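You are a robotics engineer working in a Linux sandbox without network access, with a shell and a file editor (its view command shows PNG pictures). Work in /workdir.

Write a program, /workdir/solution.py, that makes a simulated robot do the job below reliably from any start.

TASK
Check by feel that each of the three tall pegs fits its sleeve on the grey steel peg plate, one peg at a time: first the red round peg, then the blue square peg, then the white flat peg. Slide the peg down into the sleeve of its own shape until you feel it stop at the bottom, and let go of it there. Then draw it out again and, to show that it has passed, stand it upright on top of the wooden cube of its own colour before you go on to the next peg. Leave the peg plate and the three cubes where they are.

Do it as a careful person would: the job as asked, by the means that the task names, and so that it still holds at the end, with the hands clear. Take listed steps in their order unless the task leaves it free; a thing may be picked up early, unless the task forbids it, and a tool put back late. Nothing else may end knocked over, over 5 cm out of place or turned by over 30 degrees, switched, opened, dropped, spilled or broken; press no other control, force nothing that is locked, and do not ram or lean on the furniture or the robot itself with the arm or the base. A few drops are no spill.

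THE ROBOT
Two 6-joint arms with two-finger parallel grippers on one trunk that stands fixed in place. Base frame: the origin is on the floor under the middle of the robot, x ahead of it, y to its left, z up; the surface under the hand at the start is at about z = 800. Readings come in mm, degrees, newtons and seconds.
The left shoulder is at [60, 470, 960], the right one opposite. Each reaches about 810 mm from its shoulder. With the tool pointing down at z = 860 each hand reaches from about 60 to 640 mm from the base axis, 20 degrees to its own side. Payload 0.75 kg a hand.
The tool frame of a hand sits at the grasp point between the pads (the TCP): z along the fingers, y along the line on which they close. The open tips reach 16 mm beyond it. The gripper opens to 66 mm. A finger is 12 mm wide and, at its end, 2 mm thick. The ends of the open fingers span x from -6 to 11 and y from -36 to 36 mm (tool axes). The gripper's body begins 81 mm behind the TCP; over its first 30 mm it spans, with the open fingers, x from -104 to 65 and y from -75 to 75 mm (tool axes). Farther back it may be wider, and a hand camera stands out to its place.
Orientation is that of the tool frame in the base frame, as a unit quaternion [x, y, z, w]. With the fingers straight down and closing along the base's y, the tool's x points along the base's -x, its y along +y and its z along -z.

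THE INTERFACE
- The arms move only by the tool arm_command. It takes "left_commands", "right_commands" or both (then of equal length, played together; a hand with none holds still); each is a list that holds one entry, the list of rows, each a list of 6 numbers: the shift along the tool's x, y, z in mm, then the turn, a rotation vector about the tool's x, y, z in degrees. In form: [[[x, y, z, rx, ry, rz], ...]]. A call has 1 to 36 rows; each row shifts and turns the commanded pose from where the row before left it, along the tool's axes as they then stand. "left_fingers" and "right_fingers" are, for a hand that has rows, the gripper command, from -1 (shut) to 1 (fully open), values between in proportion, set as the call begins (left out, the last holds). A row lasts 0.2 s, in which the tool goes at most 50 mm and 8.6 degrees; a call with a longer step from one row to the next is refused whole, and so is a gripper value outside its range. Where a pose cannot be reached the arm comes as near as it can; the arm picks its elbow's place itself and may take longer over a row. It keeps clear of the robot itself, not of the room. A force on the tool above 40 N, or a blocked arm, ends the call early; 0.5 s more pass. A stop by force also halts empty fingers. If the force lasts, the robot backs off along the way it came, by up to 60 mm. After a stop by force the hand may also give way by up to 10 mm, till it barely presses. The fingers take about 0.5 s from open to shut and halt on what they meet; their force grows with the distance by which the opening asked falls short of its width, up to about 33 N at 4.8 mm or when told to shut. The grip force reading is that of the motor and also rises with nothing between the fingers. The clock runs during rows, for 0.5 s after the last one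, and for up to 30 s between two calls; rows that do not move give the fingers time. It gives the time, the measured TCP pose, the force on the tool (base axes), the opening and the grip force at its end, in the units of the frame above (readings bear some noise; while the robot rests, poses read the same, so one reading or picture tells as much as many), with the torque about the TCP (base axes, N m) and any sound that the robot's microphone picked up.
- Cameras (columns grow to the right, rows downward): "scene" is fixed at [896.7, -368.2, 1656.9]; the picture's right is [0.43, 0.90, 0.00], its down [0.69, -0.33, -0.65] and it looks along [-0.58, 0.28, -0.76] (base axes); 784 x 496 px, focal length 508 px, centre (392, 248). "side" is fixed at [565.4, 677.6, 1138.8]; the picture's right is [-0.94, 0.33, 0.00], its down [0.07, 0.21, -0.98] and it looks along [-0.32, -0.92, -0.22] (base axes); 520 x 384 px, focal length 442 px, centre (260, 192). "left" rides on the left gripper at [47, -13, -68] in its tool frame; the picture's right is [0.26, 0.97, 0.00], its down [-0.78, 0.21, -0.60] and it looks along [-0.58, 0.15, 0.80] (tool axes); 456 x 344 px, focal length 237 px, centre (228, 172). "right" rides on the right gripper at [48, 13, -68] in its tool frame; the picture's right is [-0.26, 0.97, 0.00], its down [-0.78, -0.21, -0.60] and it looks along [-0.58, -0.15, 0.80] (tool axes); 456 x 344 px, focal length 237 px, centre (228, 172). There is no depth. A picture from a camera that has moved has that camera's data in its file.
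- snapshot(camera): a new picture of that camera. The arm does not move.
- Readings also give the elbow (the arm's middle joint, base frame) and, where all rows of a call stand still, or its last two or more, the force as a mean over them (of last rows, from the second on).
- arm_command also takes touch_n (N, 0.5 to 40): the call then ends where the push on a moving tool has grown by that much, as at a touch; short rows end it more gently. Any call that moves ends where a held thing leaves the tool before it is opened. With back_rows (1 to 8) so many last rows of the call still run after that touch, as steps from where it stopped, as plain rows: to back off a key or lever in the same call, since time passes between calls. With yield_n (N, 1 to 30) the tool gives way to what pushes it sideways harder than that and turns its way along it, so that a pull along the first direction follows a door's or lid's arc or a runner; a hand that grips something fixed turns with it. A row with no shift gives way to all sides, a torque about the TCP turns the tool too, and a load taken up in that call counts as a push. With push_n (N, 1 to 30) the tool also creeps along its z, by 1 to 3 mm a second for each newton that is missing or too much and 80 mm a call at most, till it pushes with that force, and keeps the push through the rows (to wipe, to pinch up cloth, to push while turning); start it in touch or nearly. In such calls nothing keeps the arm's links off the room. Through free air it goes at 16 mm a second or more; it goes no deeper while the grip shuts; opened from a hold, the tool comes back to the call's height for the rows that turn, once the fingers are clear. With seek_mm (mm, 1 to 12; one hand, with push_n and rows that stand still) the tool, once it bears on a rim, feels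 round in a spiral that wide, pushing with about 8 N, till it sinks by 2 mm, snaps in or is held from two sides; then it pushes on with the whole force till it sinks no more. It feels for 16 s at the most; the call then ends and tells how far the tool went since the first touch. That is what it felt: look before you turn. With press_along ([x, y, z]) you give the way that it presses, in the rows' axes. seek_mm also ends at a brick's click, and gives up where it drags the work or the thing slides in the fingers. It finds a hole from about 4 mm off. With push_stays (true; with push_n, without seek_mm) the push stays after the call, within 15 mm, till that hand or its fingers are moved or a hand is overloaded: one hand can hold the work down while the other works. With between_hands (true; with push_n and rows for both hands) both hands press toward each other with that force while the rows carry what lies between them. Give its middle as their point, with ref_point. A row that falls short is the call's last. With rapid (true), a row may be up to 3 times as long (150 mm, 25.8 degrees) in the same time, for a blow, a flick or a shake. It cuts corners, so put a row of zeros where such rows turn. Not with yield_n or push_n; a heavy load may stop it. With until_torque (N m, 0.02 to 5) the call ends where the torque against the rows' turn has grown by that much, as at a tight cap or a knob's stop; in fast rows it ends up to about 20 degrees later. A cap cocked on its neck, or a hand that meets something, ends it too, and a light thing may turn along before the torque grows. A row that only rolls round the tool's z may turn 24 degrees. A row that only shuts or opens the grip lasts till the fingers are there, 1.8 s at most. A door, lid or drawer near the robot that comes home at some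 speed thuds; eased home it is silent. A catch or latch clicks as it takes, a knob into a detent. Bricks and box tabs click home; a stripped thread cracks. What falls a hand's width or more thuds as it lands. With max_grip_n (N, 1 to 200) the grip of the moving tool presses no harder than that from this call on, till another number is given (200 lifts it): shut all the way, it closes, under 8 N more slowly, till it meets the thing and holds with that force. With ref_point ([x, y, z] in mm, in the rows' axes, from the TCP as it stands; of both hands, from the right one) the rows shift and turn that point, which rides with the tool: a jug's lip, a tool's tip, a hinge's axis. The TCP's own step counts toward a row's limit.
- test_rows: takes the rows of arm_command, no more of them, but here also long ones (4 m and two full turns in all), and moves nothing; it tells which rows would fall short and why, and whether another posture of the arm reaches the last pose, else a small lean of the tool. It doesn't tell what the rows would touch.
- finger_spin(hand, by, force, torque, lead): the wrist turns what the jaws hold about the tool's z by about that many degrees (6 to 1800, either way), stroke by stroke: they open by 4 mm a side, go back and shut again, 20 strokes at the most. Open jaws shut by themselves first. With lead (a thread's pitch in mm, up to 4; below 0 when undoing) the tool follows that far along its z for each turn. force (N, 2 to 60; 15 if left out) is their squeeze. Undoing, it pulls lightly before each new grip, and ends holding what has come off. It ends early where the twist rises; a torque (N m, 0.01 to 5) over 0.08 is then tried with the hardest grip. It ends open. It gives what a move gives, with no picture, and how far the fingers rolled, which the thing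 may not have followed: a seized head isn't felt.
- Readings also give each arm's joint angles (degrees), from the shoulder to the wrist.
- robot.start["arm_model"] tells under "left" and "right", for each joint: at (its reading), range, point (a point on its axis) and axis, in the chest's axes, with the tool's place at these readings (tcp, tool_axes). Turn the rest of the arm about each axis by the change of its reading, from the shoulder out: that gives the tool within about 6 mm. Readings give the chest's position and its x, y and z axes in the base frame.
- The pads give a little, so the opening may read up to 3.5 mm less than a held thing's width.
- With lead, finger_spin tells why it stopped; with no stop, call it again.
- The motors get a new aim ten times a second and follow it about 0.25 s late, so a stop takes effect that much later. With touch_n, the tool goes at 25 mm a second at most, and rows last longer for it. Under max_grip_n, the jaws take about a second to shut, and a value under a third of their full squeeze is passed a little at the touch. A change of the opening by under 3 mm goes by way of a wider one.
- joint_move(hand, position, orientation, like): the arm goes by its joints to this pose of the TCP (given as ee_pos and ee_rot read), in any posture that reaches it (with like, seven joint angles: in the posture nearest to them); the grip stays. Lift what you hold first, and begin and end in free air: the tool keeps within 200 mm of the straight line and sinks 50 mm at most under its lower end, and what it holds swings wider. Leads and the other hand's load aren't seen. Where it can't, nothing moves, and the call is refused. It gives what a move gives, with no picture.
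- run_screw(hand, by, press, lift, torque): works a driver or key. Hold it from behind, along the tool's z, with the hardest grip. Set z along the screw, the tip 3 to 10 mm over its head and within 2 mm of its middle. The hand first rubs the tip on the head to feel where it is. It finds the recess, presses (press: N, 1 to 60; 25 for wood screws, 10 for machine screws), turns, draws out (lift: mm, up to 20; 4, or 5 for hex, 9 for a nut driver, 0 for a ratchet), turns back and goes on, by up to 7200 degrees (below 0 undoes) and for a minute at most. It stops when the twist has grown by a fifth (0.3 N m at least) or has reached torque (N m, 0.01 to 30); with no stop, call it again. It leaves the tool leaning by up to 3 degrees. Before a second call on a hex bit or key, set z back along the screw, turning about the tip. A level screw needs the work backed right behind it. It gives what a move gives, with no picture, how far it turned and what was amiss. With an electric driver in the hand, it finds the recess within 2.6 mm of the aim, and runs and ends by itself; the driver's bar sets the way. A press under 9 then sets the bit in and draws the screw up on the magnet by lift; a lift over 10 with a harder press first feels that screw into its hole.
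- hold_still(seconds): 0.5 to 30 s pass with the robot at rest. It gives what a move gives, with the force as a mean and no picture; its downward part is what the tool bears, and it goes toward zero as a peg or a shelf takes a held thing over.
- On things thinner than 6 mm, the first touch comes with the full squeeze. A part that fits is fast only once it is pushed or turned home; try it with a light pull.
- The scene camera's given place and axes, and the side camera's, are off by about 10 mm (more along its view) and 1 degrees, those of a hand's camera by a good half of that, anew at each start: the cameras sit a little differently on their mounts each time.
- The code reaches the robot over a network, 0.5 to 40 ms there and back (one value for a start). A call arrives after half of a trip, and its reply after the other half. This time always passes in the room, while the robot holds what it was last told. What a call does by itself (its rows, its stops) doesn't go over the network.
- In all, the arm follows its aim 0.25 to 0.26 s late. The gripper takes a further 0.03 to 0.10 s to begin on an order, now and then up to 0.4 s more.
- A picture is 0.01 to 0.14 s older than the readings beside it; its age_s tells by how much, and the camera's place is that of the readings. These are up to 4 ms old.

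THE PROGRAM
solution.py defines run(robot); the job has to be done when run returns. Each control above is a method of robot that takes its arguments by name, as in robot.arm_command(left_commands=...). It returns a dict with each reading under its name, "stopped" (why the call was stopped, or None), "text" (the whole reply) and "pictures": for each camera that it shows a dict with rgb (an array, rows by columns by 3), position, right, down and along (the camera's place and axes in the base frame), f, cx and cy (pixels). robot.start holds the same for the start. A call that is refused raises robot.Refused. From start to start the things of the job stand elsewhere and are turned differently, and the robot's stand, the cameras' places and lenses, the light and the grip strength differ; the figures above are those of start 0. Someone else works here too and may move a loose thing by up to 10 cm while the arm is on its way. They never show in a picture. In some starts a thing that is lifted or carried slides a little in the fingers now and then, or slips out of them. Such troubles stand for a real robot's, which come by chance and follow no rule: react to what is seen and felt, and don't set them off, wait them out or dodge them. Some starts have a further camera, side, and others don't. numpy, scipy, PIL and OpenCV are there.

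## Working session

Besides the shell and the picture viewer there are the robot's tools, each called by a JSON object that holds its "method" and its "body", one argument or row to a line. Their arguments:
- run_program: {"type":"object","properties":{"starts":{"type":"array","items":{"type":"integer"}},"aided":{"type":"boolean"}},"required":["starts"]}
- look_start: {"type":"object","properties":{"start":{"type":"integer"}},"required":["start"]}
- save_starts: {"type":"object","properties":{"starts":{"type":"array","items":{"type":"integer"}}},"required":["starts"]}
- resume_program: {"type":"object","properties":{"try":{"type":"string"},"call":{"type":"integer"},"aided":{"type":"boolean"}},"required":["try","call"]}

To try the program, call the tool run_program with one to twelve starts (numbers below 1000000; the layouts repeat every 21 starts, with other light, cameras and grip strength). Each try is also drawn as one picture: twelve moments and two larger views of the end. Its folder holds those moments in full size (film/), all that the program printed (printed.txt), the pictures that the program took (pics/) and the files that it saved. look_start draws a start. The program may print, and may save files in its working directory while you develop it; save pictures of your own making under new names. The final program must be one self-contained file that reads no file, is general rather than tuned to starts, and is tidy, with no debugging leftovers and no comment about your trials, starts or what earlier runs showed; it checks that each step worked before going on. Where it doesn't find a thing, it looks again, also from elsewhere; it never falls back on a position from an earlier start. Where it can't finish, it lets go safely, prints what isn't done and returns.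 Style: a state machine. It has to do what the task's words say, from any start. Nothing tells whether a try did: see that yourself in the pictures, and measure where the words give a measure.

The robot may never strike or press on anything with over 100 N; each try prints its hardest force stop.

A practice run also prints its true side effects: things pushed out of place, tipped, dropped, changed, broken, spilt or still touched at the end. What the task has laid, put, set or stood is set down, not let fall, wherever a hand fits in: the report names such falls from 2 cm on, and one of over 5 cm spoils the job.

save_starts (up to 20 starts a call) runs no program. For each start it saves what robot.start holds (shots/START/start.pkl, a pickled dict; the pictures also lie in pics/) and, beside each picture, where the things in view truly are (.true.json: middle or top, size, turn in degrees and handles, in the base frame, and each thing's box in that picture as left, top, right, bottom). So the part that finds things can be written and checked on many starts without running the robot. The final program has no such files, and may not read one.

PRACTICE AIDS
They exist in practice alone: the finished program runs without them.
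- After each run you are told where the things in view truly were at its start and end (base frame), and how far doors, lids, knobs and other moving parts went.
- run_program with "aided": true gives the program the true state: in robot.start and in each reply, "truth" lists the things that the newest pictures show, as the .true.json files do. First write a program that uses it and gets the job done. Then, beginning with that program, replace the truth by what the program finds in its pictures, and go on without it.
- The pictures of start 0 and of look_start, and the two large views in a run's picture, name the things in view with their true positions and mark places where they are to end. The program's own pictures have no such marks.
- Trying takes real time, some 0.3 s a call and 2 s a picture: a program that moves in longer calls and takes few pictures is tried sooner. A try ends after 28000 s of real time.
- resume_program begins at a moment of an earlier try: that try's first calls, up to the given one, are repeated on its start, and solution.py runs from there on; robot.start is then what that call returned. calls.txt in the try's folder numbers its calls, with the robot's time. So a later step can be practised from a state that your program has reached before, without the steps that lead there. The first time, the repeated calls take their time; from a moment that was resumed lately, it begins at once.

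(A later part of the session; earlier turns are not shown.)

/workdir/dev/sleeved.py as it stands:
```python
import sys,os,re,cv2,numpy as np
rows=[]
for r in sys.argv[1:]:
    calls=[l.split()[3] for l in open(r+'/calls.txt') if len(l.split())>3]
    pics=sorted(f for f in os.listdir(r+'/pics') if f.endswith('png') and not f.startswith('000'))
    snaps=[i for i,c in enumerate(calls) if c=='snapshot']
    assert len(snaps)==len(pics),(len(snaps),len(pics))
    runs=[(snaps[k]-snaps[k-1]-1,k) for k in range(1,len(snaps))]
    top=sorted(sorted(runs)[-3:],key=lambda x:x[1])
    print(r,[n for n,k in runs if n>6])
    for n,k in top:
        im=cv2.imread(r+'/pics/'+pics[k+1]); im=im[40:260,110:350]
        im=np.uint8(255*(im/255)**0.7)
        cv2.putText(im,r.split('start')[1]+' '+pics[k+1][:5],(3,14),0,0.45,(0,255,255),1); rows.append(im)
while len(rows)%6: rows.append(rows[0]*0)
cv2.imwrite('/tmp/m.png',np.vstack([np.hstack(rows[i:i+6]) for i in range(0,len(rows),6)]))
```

View /tmp/m.png

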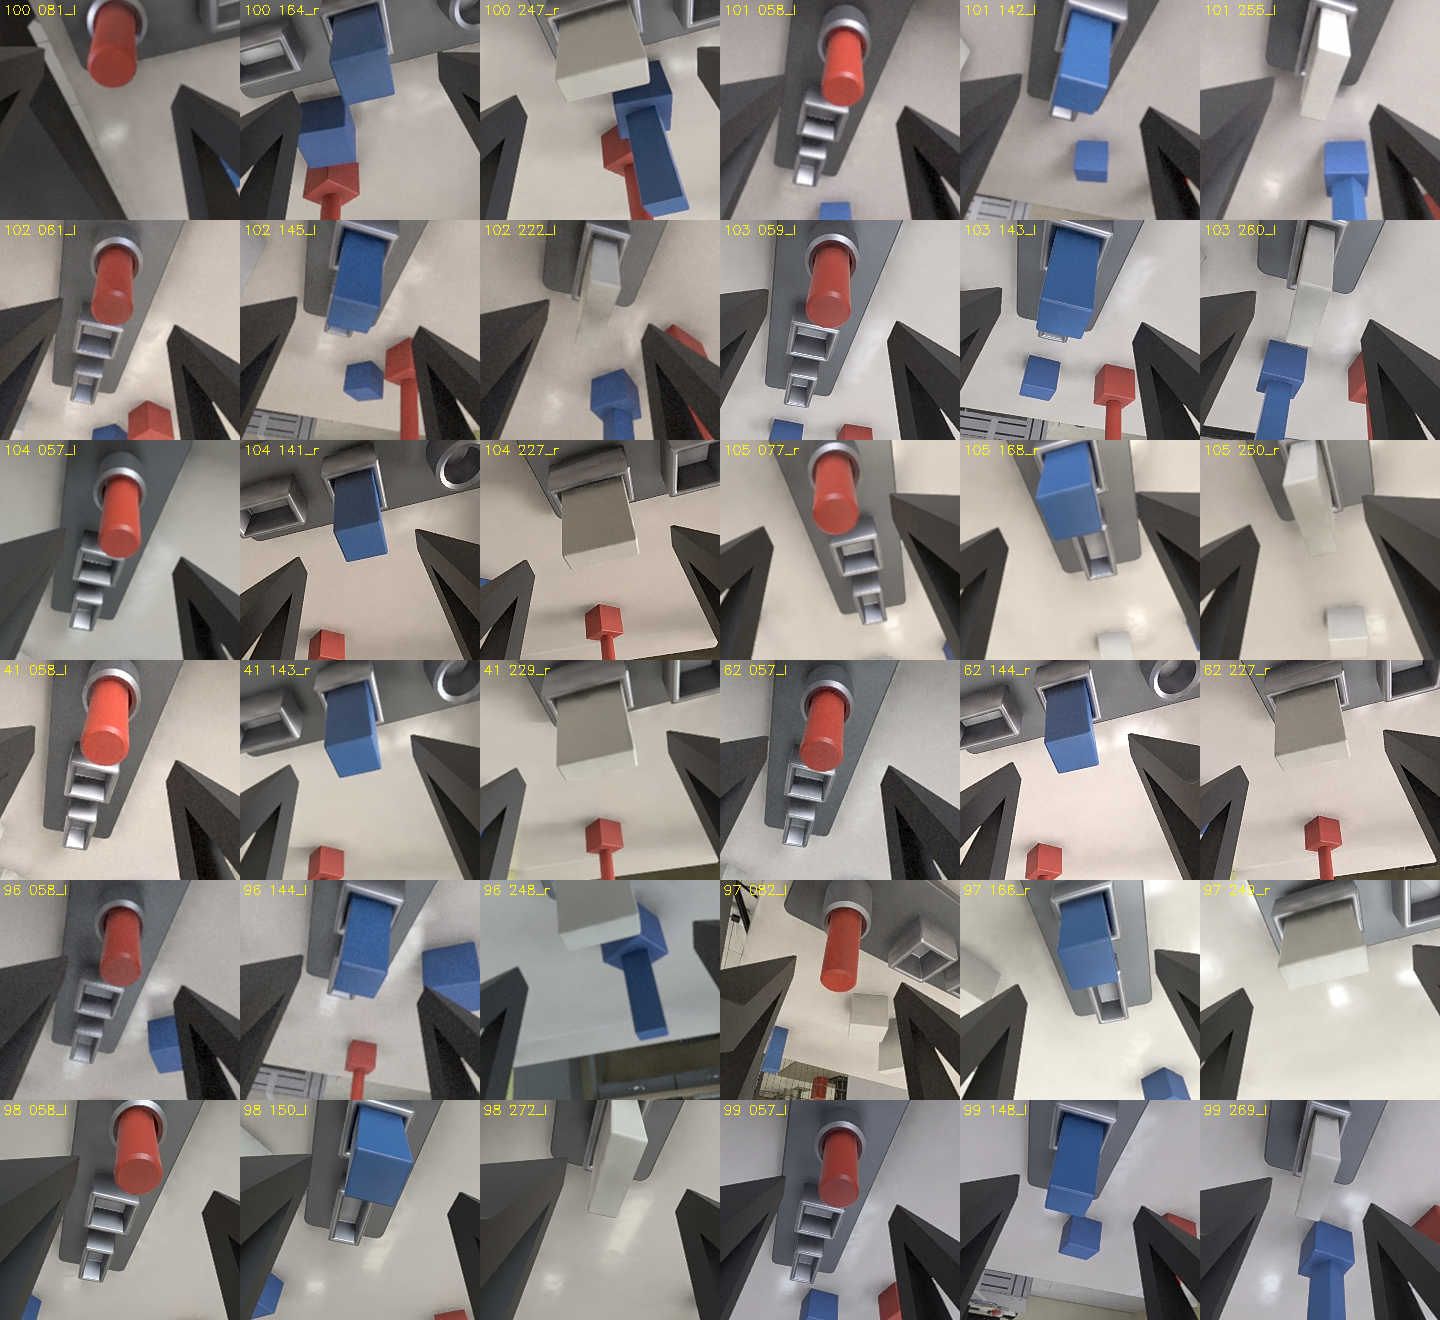

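View /workdir/runs/019_start99/film.png

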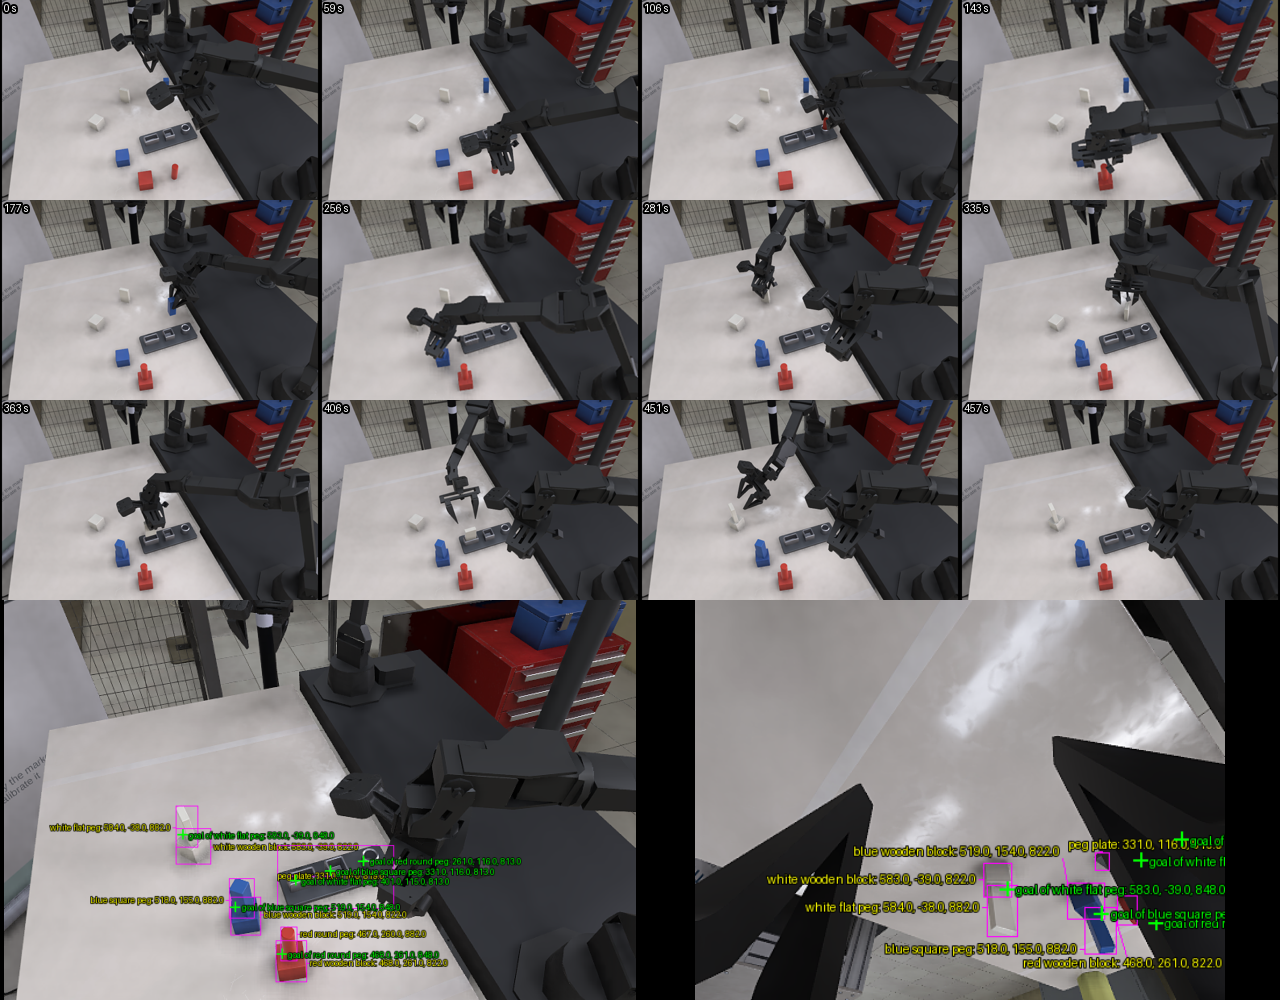

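View /workdir/runs/019_start96/pics/248_right.png

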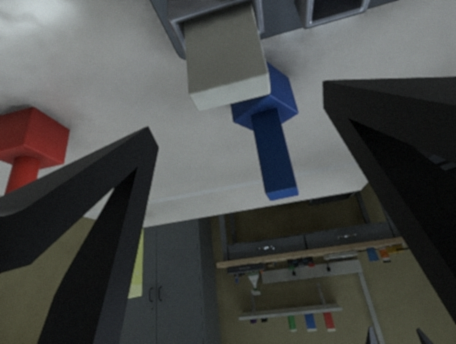

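{"method": "run_program", "body": {
  "starts": [4817,23906,71542,138277,250019,366401,481733,592860,604118,777215,850342,999331],
  "aided": false
}}

```text
start 4817: the program ran to its end; ended at 442 s after 279 calls; force stops 0; side effects: none; picture: runs/020_start4817/film.png
truly, at the start (base frame, mm): red round peg middle [317.0, 247.0, 837.0], turned 45.0 degrees; round sleeve top [260.0, 162.0, 813.0], turned 0.0 degrees; red wooden block middle [424.0, 373.0, 822.0], turned 81.0 degrees; blue square peg middle [278.0, -75.0, 837.0], turned 18.0 degrees; square sleeve top [330.0, 162.0, 813.0], turned 0.0 degrees; blue wooden block middle [518.0, 81.0, 822.0], turned -150.0 degrees; white flat peg middle [415.0, -148.0, 837.0], turned 158.0 degrees; flat sleeve top [400.0, 162.0, 813.0], turned 0.0 degrees; white wooden block middle [492.0, -26.0, 822.0], turned 79.0 degrees; peg plate middle [330.0, 162.0, 819.0], turned 0.0 degrees
truly, at the end (base frame, mm): red round peg middle [424.0, 371.0, 882.0], turned -49.0 degrees; round sleeve top [260.0, 162.0, 813.0], turned 0.0 degrees; red wooden block middle [424.0, 373.0, 822.0], turned 81.0 degrees; blue square peg middle [518.0, 81.0, 882.0], turned 44.0 degrees; square sleeve top [330.0, 162.0, 813.0], turned 0.0 degrees; blue wooden block middle [518.0, 81.0, 822.0], turned -150.0 degrees; white flat peg middle [492.0, -26.0, 882.0], turned -41.0 degrees; flat sleeve top [400.0, 162.0, 813.0], turned 0.0 degrees; white wooden block middle [492.0, -26.0, 822.0], turned 79.0 degrees; upper clamp knob middle [289.0, -645.0, 1109.0], turned to 0.0 degrees (shut 0.0, open 180.0); peg plate middle [330.0, 162.0, 819.0], turned 0.0 degrees
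truly, parts that move: upper clamp knob turns from 0 (shut) to 180 (open) degrees: 0 at the start, 0 to 0 on the way, 0 at the end
The red peg went down to the bottom of its sleeve.
The red peg stands on the red cube.
The blue peg went down to the bottom of its sleeve.
The blue peg stands on the blue cube.
The white peg went down to the bottom of its sleeve.
The white peg stands on the white cube.

start 23906: the program ran to its end; ended at 436 s after 276 calls; force stops 0; side effects: none; picture: runs/020_start23906/film.png
truly, at the start (base frame, mm): red round peg middle [317.0, 247.0, 837.0], turned 45.0 degrees; round sleeve top [260.0, 162.0, 813.0], turned 0.0 degrees; red wooden block middle [424.0, 373.0, 822.0], turned 81.0 degrees; blue square peg middle [278.0, -75.0, 837.0], turned 18.0 degrees; square sleeve top [330.0, 162.0, 813.0], turned 0.0 degrees; blue wooden block middle [518.0, 81.0, 822.0], turned -150.0 degrees; white flat peg middle [415.0, -148.0, 837.0], turned 158.0 degrees; flat sleeve top [400.0, 162.0, 813.0], turned 0.0 degrees; white wooden block middle [492.0, -26.0, 822.0], turned 79.0 degrees; peg plate middle [330.0, 162.0, 819.0], turned 0.0 degrees
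truly, at the end (base frame, mm): red round peg middle [426.0, 372.0, 882.0], turned -53.0 degrees; round sleeve top [260.0, 162.0, 813.0], turned 0.0 degrees; red wooden block middle [424.0, 373.0, 822.0], turned 81.0 degrees; blue square peg middle [519.0, 80.0, 882.0], turned 45.0 degrees; square sleeve top [330.0, 162.0, 813.0], turned 0.0 degrees; blue wooden block middle [519.0, 81.0, 822.0], turned -151.0 degrees; white flat peg middle [492.0, -27.0, 882.0], turned -41.0 degrees; flat sleeve top [400.0, 162.0, 813.0], turned 0.0 degrees; white wooden block middle [492.0, -26.0, 822.0], turned 79.0 degrees; peg plate middle [330.0, 162.0, 819.0], turned 0.0 degrees
The red peg went down to the bottom of its sleeve.
The red peg stands on the red cube.
The blue peg went down to the bottom of its sleeve.
The blue peg stands on the blue cube.
The white peg went down to the bottom of its sleeve.
The white peg stands on the white cube.

start 71542: the program ran to its end; ended at 422 s after 269 calls; force stops 0; side effects: none; picture: runs/020_start71542/film.png
truly, at the start (base frame, mm): red round peg middle [340.0, 205.0, 837.0], turned 87.0 degrees; round sleeve top [260.0, 2.0, 813.0], turned 0.0 degrees; red wooden block middle [401.0, 157.0, 822.0], turned 33.0 degrees; blue square peg middle [314.0, -119.0, 837.0], turned 40.0 degrees; square sleeve top [330.0, 2.0, 813.0], turned 0.0 degrees; blue wooden block middle [381.0, 85.0, 822.0], turned -3.0 degrees; white flat peg middle [424.0, -112.0, 837.0], turned -139.0 degrees; flat sleeve top [400.0, 2.0, 813.0], turned 0.0 degrees; white wooden block middle [537.0, -138.0, 822.0], turned 29.0 degrees; peg plate middle [330.0, 2.0, 819.0], turned 0.0 degrees
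truly, at the end (base frame, mm): red round peg middle [402.0, 156.0, 882.0], turned 118.0 degrees; round sleeve top [260.0, 2.0, 813.0], turned 0.0 degrees; red wooden block middle [401.0, 157.0, 822.0], turned 33.0 degrees; blue square peg middle [380.0, 85.0, 882.0], turned 87.0 degrees; square sleeve top [330.0, 2.0, 813.0], turned 0.0 degrees; blue wooden block middle [381.0, 85.0, 822.0], turned -3.0 degrees; white flat peg middle [537.0, -137.0, 882.0], turned 120.0 degrees; flat sleeve top [400.0, 2.0, 813.0], turned 0.0 degrees; white wooden block middle [537.0, -138.0, 822.0], turned 30.0 degrees; upper clamp knob middle [289.0, -695.0, 1109.0], turned to 0.0 degrees (shut 0.0, open 180.0); peg plate middle [330.0, 2.0, 819.0], turned 0.0 degrees
truly, parts that move: upper clamp knob turns from 0 (shut) to 180 (open) degrees: 0 at the start, 0 to 0 on the way, 0 at the end
The red peg did not stop at its seat and is lifted for another go.
The red peg went down to the bottom of its sleeve.
The red peg stands on the red cube.
The blue peg went down to the bottom of its sleeve.
The blue peg stands on the blue cube.
The white peg went down to the bottom of its sleeve.
The white peg stands on the white cube.

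start 138277: the program ran to its end; ended at 412 s after 262 calls; force stops 0; side effects: none; picture: runs/020_start138277/film.png
truly, at the start (base frame, mm): red round peg middle [392.0, 65.0, 837.0], turned 114.0 degrees; round sleeve top [260.0, -102.0, 813.0], turned 0.0 degrees; red wooden block middle [596.0, 80.0, 822.0], turned -79.0 degrees; blue square peg middle [293.0, -392.0, 837.0], turned 1.0 degrees; square sleeve top [330.0, -102.0, 813.0], turned 0.0 degrees; blue wooden block middle [605.0, -57.0, 822.0], turned -144.0 degrees; white flat peg middle [421.0, -243.0, 837.0], turned 78.0 degrees; flat sleeve top [400.0, -102.0, 813.0], turned 0.0 degrees; white wooden block middle [364.0, -225.0, 822.0], turned 28.0 degrees; peg plate middle [330.0, -102.0, 819.0], turned 0.0 degrees; upper clamp knob middle [289.0, -695.0, 1109.0], turned to 0.0 degrees (shut 0.0, open 180.0)
truly, at the end (base frame, mm): red round peg middle [597.0, 77.0, 882.0], turned 30.0 degrees; round sleeve top [260.0, -102.0, 813.0], turned 0.0 degrees; red wooden block middle [596.0, 80.0, 822.0], turned -79.0 degrees; blue square peg middle [606.0, -57.0, 882.0], turned -69.0 degrees; square sleeve top [330.0, -102.0, 813.0], turned 0.0 degrees; blue wooden block middle [605.0, -57.0, 822.0], turned -144.0 degrees; white flat peg middle [364.0, -224.0, 882.0], turned 28.0 degrees; flat sleeve top [400.0, -102.0, 813.0], turned 0.0 degrees; white wooden block middle [364.0, -225.0, 822.0], turned 28.0 degrees; peg plate middle [330.0, -102.0, 819.0], turned 0.0 degrees; upper clamp knob middle [289.0, -695.0, 1109.0], turned to 0.0 degrees (shut 0.0, open 180.0)
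truly, parts that move: upper clamp knob turns from 0 (shut) to 180 (open) degrees: 0 at the start, 0 to 0 on the way, 0 at the end
The red peg did not stop at its seat and is lifted for another go.
The red peg went down to the bottom of its sleeve.
The red peg stands on the red cube.
The blue peg went down to the bottom of its sleeve.
The blue peg stands on the blue cube.
The white peg went down to the bottom of its sleeve.
The white peg stands on the white cube.

start 250019: the program ran to its end; ended at 443 s after 275 calls; force stops 0; side effects: none; picture: runs/020_start250019/film.png
truly, at the start (base frame, mm): red round peg middle [323.0, 224.0, 837.0], turned -53.0 degrees; round sleeve top [260.0, 153.0, 813.0], turned 0.0 degrees; red wooden block middle [581.0, 351.0, 822.0], turned -49.0 degrees; blue square peg middle [222.0, -46.0, 837.0], turned -146.0 degrees; square sleeve top [330.0, 153.0, 813.0], turned 0.0 degrees; blue wooden block middle [561.0, 65.0, 822.0], turned 42.0 degrees; white flat peg middle [419.0, -137.0, 837.0], turned 27.0 degrees; flat sleeve top [400.0, 153.0, 813.0], turned 0.0 degrees; white wooden block middle [385.0, 53.0, 822.0], turned 55.0 degrees; peg plate middle [330.0, 153.0, 819.0], turned 0.0 degrees
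truly, at the end (base frame, mm): red round peg middle [581.0, 350.0, 882.0], turned -95.0 degrees; round sleeve top [260.0, 153.0, 813.0], turned 0.0 degrees; red wooden block middle [581.0, 351.0, 822.0], turned -49.0 degrees; blue square peg middle [560.0, 68.0, 882.0], turned -31.0 degrees; square sleeve top [330.0, 153.0, 813.0], turned 0.0 degrees; blue wooden block middle [561.0, 65.0, 822.0], turned 42.0 degrees; white flat peg middle [384.0, 53.0, 882.0], turned 130.0 degrees; flat sleeve top [400.0, 153.0, 813.0], turned 0.0 degrees; white wooden block middle [385.0, 53.0, 822.0], turned 55.0 degrees; peg plate middle [330.0, 153.0, 819.0], turned 0.0 degrees; upper clamp knob middle [289.0, -695.0, 1109.0], turned to 0.0 degrees (shut 0.0, open 180.0)
truly, parts that move: upper clamp knob turns from 0 (shut) to 180 (open) degrees: 0 at the start, 0 to 0 on the way, 0 at the end
The red peg went down to the bottom of its sleeve.
The red peg stands on the red cube.
The blue peg went down to the bottom of its sleeve.
The blue peg stands on the blue cube.
The white peg went down to the bottom of its sleeve.
The white peg stands on the white cube.

start 366401: the program ran to its end; ended at 485 s after 299 calls; force stops 0; side effects: none; picture: runs/020_start366401/film.png
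truly, at the start (base frame, mm): red round peg middle [323.0, 224.0, 837.0], turned -53.0 degrees; round sleeve top [260.0, 153.0, 813.0], turned 0.0 degrees; red wooden block middle [581.0, 351.0, 822.0], turned -49.0 degrees; blue square peg middle [222.0, -46.0, 837.0], turned -146.0 degrees; square sleeve top [330.0, 153.0, 813.0], turned 0.0 degrees; blue wooden block middle [561.0, 65.0, 822.0], turned 42.0 degrees; white flat peg middle [419.0, -137.0, 837.0], turned 27.0 degrees; flat sleeve top [400.0, 153.0, 813.0], turned 0.0 degrees; white wooden block middle [385.0, 53.0, 822.0], turned 55.0 degrees; peg plate middle [330.0, 153.0, 819.0], turned 0.0 degrees; yellow cylinder middle [770.0, 603.0, 896.0], turned -90.0 degrees
truly, at the end (base frame, mm): red round peg middle [579.0, 352.0, 882.0], turned 42.0 degrees; round sleeve top [260.0, 153.0, 813.0], turned 0.0 degrees; red wooden block middle [581.0, 351.0, 822.0], turned -49.0 degrees; blue square peg middle [562.0, 64.0, 882.0], turned 178.0 degrees; square sleeve top [330.0, 153.0, 813.0], turned 0.0 degrees; blue wooden block middle [561.0, 65.0, 822.0], turned 42.0 degrees; white flat peg middle [384.0, 53.0, 882.0], turned 131.0 degrees; flat sleeve top [400.0, 153.0, 813.0], turned 0.0 degrees; white wooden block middle [385.0, 53.0, 822.0], turned 55.0 degrees; peg plate middle [330.0, 153.0, 819.0], turned 0.0 degrees
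The red peg went down to the bottom of its sleeve.
The red peg stands on the red cube.
The blue peg went down to the bottom of its sleeve.
LIFT went wrong: stopped in row 12 (left hand): the held thing left the tool; the commanded pose is now the measured one
The blue peg stands on the blue cube.
The white peg went down to the bottom of its sleeve.
The white peg stands on the white cube.

start 481733: the program ran to its end; ended at 443 s after 277 calls; force stops 0; side effects: none; picture: runs/020_start481733/film.png
truly, at the start (base frame, mm): red round peg middle [323.0, 224.0, 837.0], turned -53.0 degrees; round sleeve top [260.0, 153.0, 813.0], turned 0.0 degrees; red wooden block middle [581.0, 351.0, 822.0], turned -49.0 degrees; blue square peg middle [222.0, -46.0, 837.0], turned -146.0 degrees; square sleeve top [330.0, 153.0, 813.0], turned 0.0 degrees; blue wooden block middle [561.0, 65.0, 822.0], turned 42.0 degrees; white flat peg middle [419.0, -137.0, 837.0], turned 27.0 degrees; flat sleeve top [400.0, 153.0, 813.0], turned 0.0 degrees; white wooden block middle [385.0, 53.0, 822.0], turned 55.0 degrees; peg plate middle [330.0, 153.0, 819.0], turned 0.0 degrees
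truly, at the end (base frame, mm): red round peg middle [582.0, 350.0, 882.0], turned -98.0 degrees; round sleeve top [260.0, 153.0, 813.0], turned 0.0 degrees; red wooden block middle [581.0, 351.0, 822.0], turned -49.0 degrees; blue square peg middle [560.0, 67.0, 882.0], turned -33.0 degrees; square sleeve top [330.0, 153.0, 813.0], turned 0.0 degrees; blue wooden block middle [561.0, 65.0, 822.0], turned 42.0 degrees; white flat peg middle [384.0, 53.0, 882.0], turned 130.0 degrees; flat sleeve top [400.0, 153.0, 813.0], turned 0.0 degrees; white wooden block middle [385.0, 53.0, 822.0], turned 55.0 degrees; peg plate middle [330.0, 153.0, 819.0], turned 0.0 degrees; upper clamp knob middle [289.0, -695.0, 1109.0], turned to 0.0 degrees (shut 0.0, open 180.0)
truly, parts that move: upper clamp knob turns from 0 (shut) to 180 (open) degrees: 0 at the start, 0 to 0 on the way, 0 at the end
The red peg went down to the bottom of its sleeve.
The red peg stands on the red cube.
The blue peg went down to the bottom of its sleeve.
The blue peg stands on the blue cube.
The white peg went down to the bottom of its sleeve.
The white peg stands on the white cube.

start 592860: the program ran to its end; ended at 426 s after 261 calls; force stops 0; side effects: none; picture: runs/020_start592860/film.png
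truly, at the start (base frame, mm): red round peg middle [343.0, 420.0, 837.0], turned 132.0 degrees; round sleeve top [310.0, 210.0, 813.0], turned 0.0 degrees; red wooden block middle [417.0, 374.0, 822.0], turned 46.0 degrees; blue square peg middle [332.0, 131.0, 837.0], turned -99.0 degrees; square sleeve top [380.0, 210.0, 813.0], turned 0.0 degrees; blue wooden block middle [491.0, 112.0, 822.0], turned 131.0 degrees; white flat peg middle [444.0, -10.0, 837.0], turned 70.0 degrees; flat sleeve top [450.0, 210.0, 813.0], turned 0.0 degrees; white wooden block middle [585.0, 43.0, 822.0], turned -177.0 degrees; peg plate middle [380.0, 210.0, 819.0], turned 0.0 degrees
truly, at the end (base frame, mm): red round peg middle [418.0, 374.0, 882.0], turned 108.0 degrees; round sleeve top [310.0, 210.0, 813.0], turned 0.0 degrees; red wooden block middle [417.0, 374.0, 822.0], turned 46.0 degrees; blue square peg middle [490.0, 113.0, 882.0], turned -34.0 degrees; square sleeve top [380.0, 210.0, 813.0], turned 0.0 degrees; blue wooden block middle [491.0, 112.0, 822.0], turned 131.0 degrees; white flat peg middle [584.0, 44.0, 882.0], turned -42.0 degrees; flat sleeve top [450.0, 210.0, 813.0], turned 0.0 degrees; white wooden block middle [585.0, 43.0, 822.0], turned -177.0 degrees; peg plate middle [380.0, 210.0, 819.0], turned 0.0 degrees; upper clamp knob middle [339.0, -645.0, 1109.0], turned to 0.0 degrees (shut 0.0, open 180.0)
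truly, parts that move: upper clamp knob turns from 0 (shut) to 180 (open) degrees: 0 at the start, 0 to 0 on the way, 0 at the end
The red peg did not stop at its seat and is lifted for another go.
The red peg went down to the bottom of its sleeve.
The red peg stands on the red cube.
The blue peg went down to the bottom of its sleeve.
The blue peg stands on the blue cube.
The white peg went down to the bottom of its sleeve.
The white peg stands on the white cube.

start 604118: the program ran to its end; ended at 494 s after 308 calls; force stops 0; side effects: none; picture: runs/020_start604118/film.png
truly, at the start (base frame, mm): red round peg middle [260.0, 151.0, 837.0], turned 119.0 degrees; round sleeve top [325.0, 0.0, 813.0], turned 0.0 degrees; red wooden block middle [630.0, 194.0, 822.0], turned -61.0 degrees; blue square peg middle [397.0, -222.0, 837.0], turned -180.0 degrees; square sleeve top [395.0, 0.0, 813.0], turned 0.0 degrees; blue wooden block middle [602.0, 12.0, 822.0], turned 24.0 degrees; white flat peg middle [559.0, -251.0, 837.0], turned 22.0 degrees; flat sleeve top [465.0, 0.0, 813.0], turned 0.0 degrees; white wooden block middle [411.0, -103.0, 822.0], turned -63.0 degrees; peg plate middle [395.0, 0.0, 819.0], turned 0.0 degrees
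truly, at the end (base frame, mm): red round peg middle [630.0, 193.0, 882.0], turned 49.0 degrees; round sleeve top [325.0, 1.0, 813.0], turned 0.0 degrees; red wooden block middle [630.0, 194.0, 822.0], turned -61.0 degrees; blue square peg middle [602.0, 10.0, 882.0], turned -111.0 degrees; square sleeve top [395.0, 1.0, 813.0], turned 0.0 degrees; blue wooden block middle [602.0, 12.0, 822.0], turned 24.0 degrees; white flat peg middle [411.0, -103.0, 882.0], turned -2.0 degrees; flat sleeve top [465.0, 1.0, 813.0], turned 0.0 degrees; white wooden block middle [411.0, -103.0, 822.0], turned -62.0 degrees; peg plate middle [395.0, 1.0, 819.0], turned 0.0 degrees
truly, parts that move: upper clamp knob turns from 0 (shut) to 180 (open) degrees: 0 at the start, 0 to 0 on the way, 0 at the end
The red peg went down to the bottom of its sleeve.
The red peg stands on the red cube.
The blue peg went down to the bottom of its sleeve.
The blue peg stands on the blue cube.
The white peg did not stop at its seat and is lifted for another go.
The white peg did not stop at its seat and is lifted for another go.
The white peg went down to the bottom of its sleeve.
The white peg stands on the white cube.

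start 777215: the program ran to its end; ended at 389 s after 250 calls; force stops 0; side effects: none; picture: runs/020_start777215/film.png
truly, at the start (base frame, mm): red round peg middle [220.0, 206.0, 837.0], turned -173.0 degrees; round sleeve top [260.0, 66.0, 813.0], turned 0.0 degrees; red wooden block middle [633.0, 201.0, 822.0], turned 39.0 degrees; blue square peg middle [322.0, -143.0, 837.0], turned -139.0 degrees; square sleeve top [330.0, 66.0, 813.0], turned 0.0 degrees; blue wooden block middle [410.0, 207.0, 822.0], turned 58.0 degrees; white flat peg middle [428.0, -175.0, 837.0], turned -80.0 degrees; flat sleeve top [400.0, 66.0, 813.0], turned 0.0 degrees; white wooden block middle [578.0, -136.0, 822.0], turned -98.0 degrees; peg plate middle [330.0, 66.0, 819.0], turned 0.0 degrees
truly, at the end (base frame, mm): red round peg middle [631.0, 202.0, 882.0], turned -95.0 degrees; round sleeve top [260.0, 67.0, 813.0], turned 0.0 degrees; red wooden block middle [633.0, 201.0, 822.0], turned 39.0 degrees; blue square peg middle [410.0, 205.0, 882.0], turned 164.0 degrees; square sleeve top [330.0, 67.0, 813.0], turned 0.0 degrees; blue wooden block middle [410.0, 207.0, 822.0], turned 58.0 degrees; white flat peg middle [579.0, -136.0, 882.0], turned -24.0 degrees; flat sleeve top [400.0, 67.0, 813.0], turned 0.0 degrees; white wooden block middle [578.0, -136.0, 822.0], turned -98.0 degrees; upper clamp knob middle [289.0, -645.0, 1109.0], turned to 0.0 degrees (shut 0.0, open 180.0); peg plate middle [330.0, 67.0, 819.0], turned 0.0 degrees
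truly, parts that move: upper clamp knob turns from 0 (shut) to 180 (open) degrees: 0 at the start, 0 to 0 on the way, 0 at the end
The red peg went down to the bottom of its sleeve.
The red peg stands on the red cube.
The blue peg went down to the bottom of its sleeve.
The blue peg stands on the blue cube.
The white peg went down to the bottom of its sleeve.
The white peg stands on the white cube.

start 850342: the program ran to its end; ended at 460 s after 284 calls; force stops 0; side effects: none; picture: runs/020_start850342/film.png
truly, at the start (base frame, mm): red round peg middle [264.0, 253.0, 837.0], turned 26.0 degrees; round sleeve top [260.0, 111.0, 813.0], turned 0.0 degrees; red wooden block middle [570.0, 305.0, 822.0], turned -106.0 degrees; blue square peg middle [432.0, -99.0, 837.0], turned -75.0 degrees; square sleeve top [330.0, 111.0, 813.0], turned 0.0 degrees; blue wooden block middle [545.0, 236.0, 822.0], turned -71.0 degrees; white flat peg middle [511.0, -88.0, 837.0], turned 20.0 degrees; flat sleeve top [400.0, 111.0, 813.0], turned 0.0 degrees; white wooden block middle [490.0, 37.0, 822.0], turned -36.0 degrees; peg plate middle [330.0, 111.0, 819.0], turned 0.0 degrees
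truly, at the end (base frame, mm): red round peg middle [567.0, 306.0, 882.0], turned 152.0 degrees; round sleeve top [260.0, 112.0, 813.0], turned 0.0 degrees; red wooden block middle [570.0, 305.0, 822.0], turned -106.0 degrees; blue square peg middle [546.0, 236.0, 882.0], turned 109.0 degrees; square sleeve top [330.0, 112.0, 813.0], turned 0.0 degrees; blue wooden block middle [545.0, 236.0, 822.0], turned -71.0 degrees; white flat peg middle [490.0, 37.0, 882.0], turned 144.0 degrees; flat sleeve top [400.0, 111.0, 813.0], turned 0.0 degrees; white wooden block middle [490.0, 37.0, 822.0], turned -36.0 degrees; peg plate middle [330.0, 112.0, 819.0], turned 0.0 degrees; upper clamp knob middle [289.0, -695.0, 1109.0], turned to 0.0 degrees (shut 0.0, open 180.0)
truly, parts that move: upper clamp knob turns from 0 (shut) to 180 (open) degrees: 0 at the start, 0 to 0 on the way, 0 at the end
The red peg went down to the bottom of its sleeve.
The red peg stands on the red cube.
The blue peg went down to the bottom of its sleeve.
The blue peg stands on the blue cube.
The white peg went down to the bottom of its sleeve.
The white peg stands on the white cube.

start 999331: the program ran to its end; ended at 377 s after 240 calls; force stops 0; side effects: none; picture: runs/020_start999331/film.png
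truly, at the start (base frame, mm): red round peg middle [334.0, 325.0, 837.0], turned 167.0 degrees; round sleeve top [260.0, 147.0, 813.0], turned 0.0 degrees; red wooden block middle [524.0, 292.0, 822.0], turned -34.0 degrees; blue square peg middle [288.0, -46.0, 837.0], turned 49.0 degrees; square sleeve top [330.0, 147.0, 813.0], turned 0.0 degrees; blue wooden block middle [537.0, 201.0, 822.0], turned 27.0 degrees; white flat peg middle [462.0, 47.0, 837.0], turned -158.0 degrees; flat sleeve top [400.0, 147.0, 813.0], turned 0.0 degrees; white wooden block middle [544.0, 3.0, 822.0], turned 178.0 degrees; peg plate middle [330.0, 147.0, 819.0], turned 0.0 degrees
truly, at the end (base frame, mm): red round peg middle [524.0, 291.0, 882.0], turned 50.0 degrees; round sleeve top [260.0, 147.0, 813.0], turned 0.0 degrees; red wooden block middle [524.0, 292.0, 822.0], turned -34.0 degrees; blue square peg middle [537.0, 202.0, 882.0], turned 102.0 degrees; square sleeve top [330.0, 147.0, 813.0], turned 0.0 degrees; blue wooden block middle [537.0, 201.0, 822.0], turned 27.0 degrees; white flat peg middle [543.0, 5.0, 882.0], turned 133.0 degrees; flat sleeve top [400.0, 147.0, 813.0], turned 0.0 degrees; white wooden block middle [544.0, 3.0, 822.0], turned 178.0 degrees; peg plate middle [330.0, 147.0, 819.0], turned 0.0 degrees
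The red peg went down to the bottom of its sleeve.
The red peg stands on the red cube.
The blue peg went down to the bottom of its sleeve.
The blue peg stands on the blue cube.
The white peg went down to the bottom of its sleeve.
The white peg stands on the white cube.
```

```bash
cd /workdir && sed -i 's/im\[40:260,110:350\]/im[0:220,110:350]/' dev/sleeved.py && python3 dev/sleeved.py runs/020* && python3 - <<'E'
import os,cv2,numpy as np
r='runs/020_start366401/pics/'
f=[x for x in sorted(os.listdir(r)) if x.endswith('png') and 'scene' not in x and 135<int(x[:3])<200][:12]
ims=[]
for x in f:
    im=cv2.resize(cv2.imread(r+x),None,fx=.78,fy=.78); cv2.putText(im,x,(3,14),0,0.5,(0,255,255),1); ims.append(im)
while len(ims)%4: ims.append(ims[0]*0)
cv2.imwrite('/tmp/slip.png',np.vstack([np.hstack(ims[i:i+4]) for i in range(0,len(ims),4)]))
E
cat runs/01[89]*/printed.txt runs/020*/printed.txt | sort | uniq -c; grep -l "another go" runs/01[89]*/printed.txt runs/020*/printed.txt | wc -l; md5sum solution.py runs/020_start4817/solution.py runs/018_start20/solution.py
```

```text
runs/020_start138277 [9, 19, 11, 18, 11, 18, 10]
runs/020_start23906 [18, 10, 7, 18, 10, 9, 17, 10]
runs/020_start250019 [18, 12, 18, 10, 11, 19, 11]
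runs/020_start366401 [17, 11, 7, 19, 11, 10, 18, 11]
runs/020_start4817 [18, 10, 18, 10, 11, 19, 8]
runs/020_start481733 [18, 11, 19, 10, 10, 18, 9]
runs/020_start592860 [10, 17, 10, 18, 10, 19, 10]
runs/020_start604118 [18, 11, 18, 11, 12, 11, 19, 10]
runs/020_start71542 [10, 20, 10, 20, 7, 11, 20, 11]
runs/020_start777215 [19, 9, 18, 9, 7, 19, 11]
runs/020_start850342 [18, 11, 19, 10, 12, 19, 10]
runs/020_start999331 [18, 10, 19, 11, 19, 10]
      1 LIFT went wrong: stopped in row 12 (left hand): the held thing left the tool; the commanded pose is now the measured one
      5 The blue peg did not stop at its seat and is lifted for another go.
      3 The blue peg slid in the fingers.
     36 The blue peg stands on the blue cube.
     36 The blue peg went down to the bottom of its sleeve.
      8 The red peg did not stop at its seat and is lifted for another go.
     36 The red peg stands on the red cube.
     36 The red peg went down to the bottom of its sleeve.
      4 The white peg did not stop at its seat and is lifted for another go.
     36 The white peg stands on the white cube.
     36 The white peg went down to the bottom of its sleeve.
14
d801c67ec2ae8662dcad89aa91e16a35  solution.py
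d801c67ec2ae8662dcad89aa91e16a35  runs/020_start4817/solution.py
d801c67ec2ae8662dcad89aa91e16a35  runs/018_start20/solution.py
```

View /tmp/m.png

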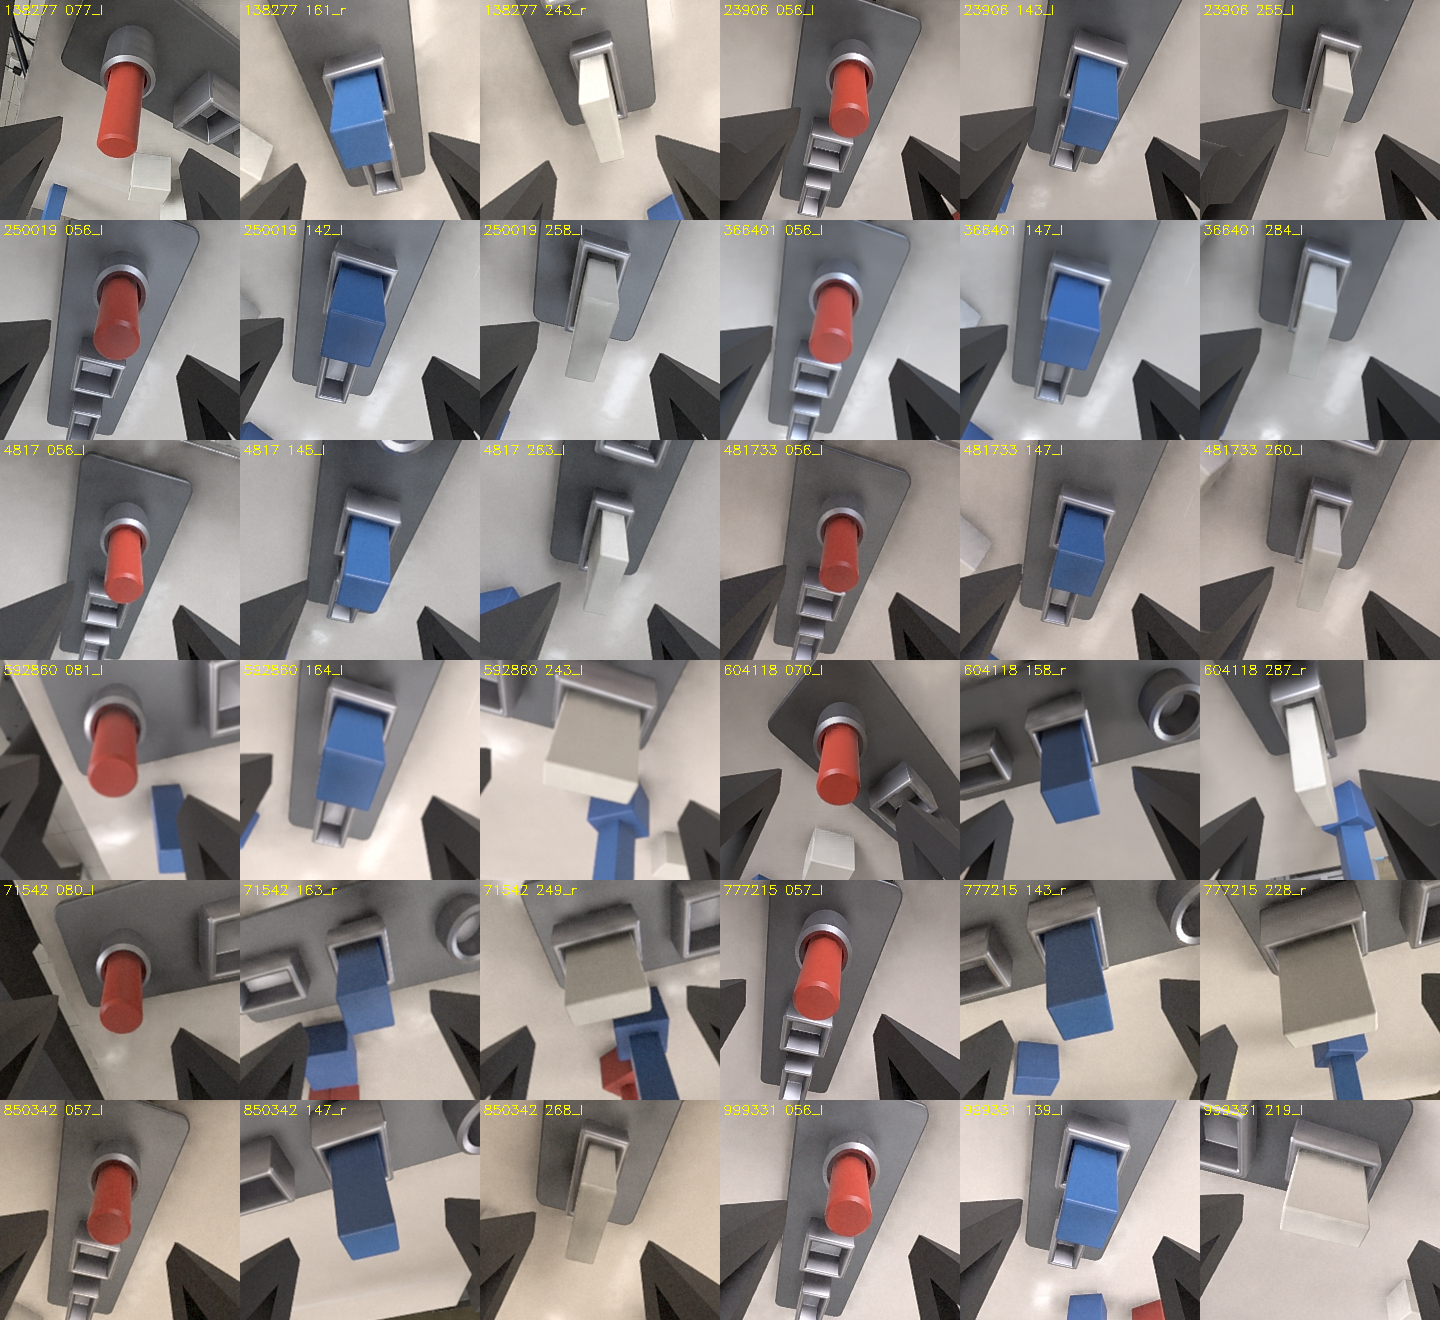

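View /tmp/slip.png

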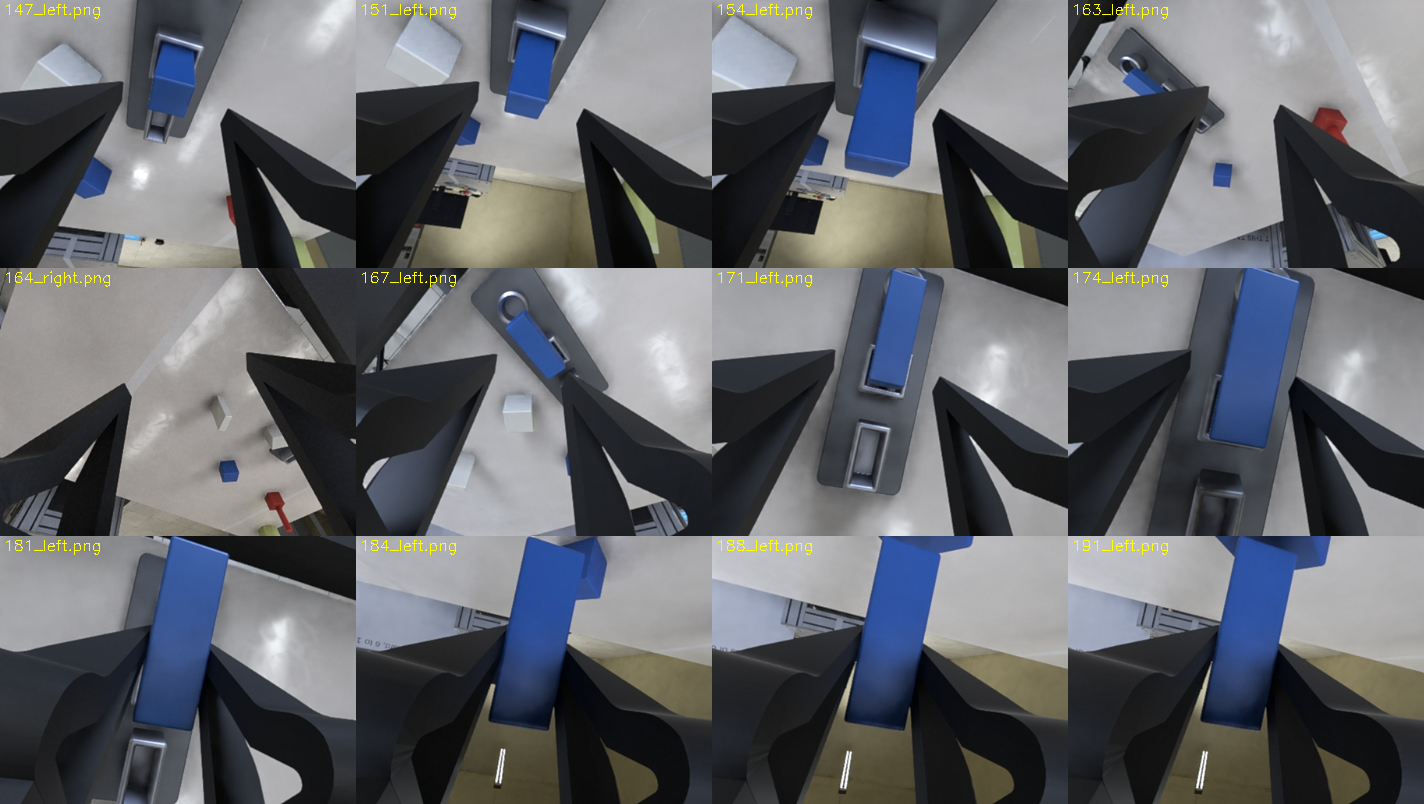

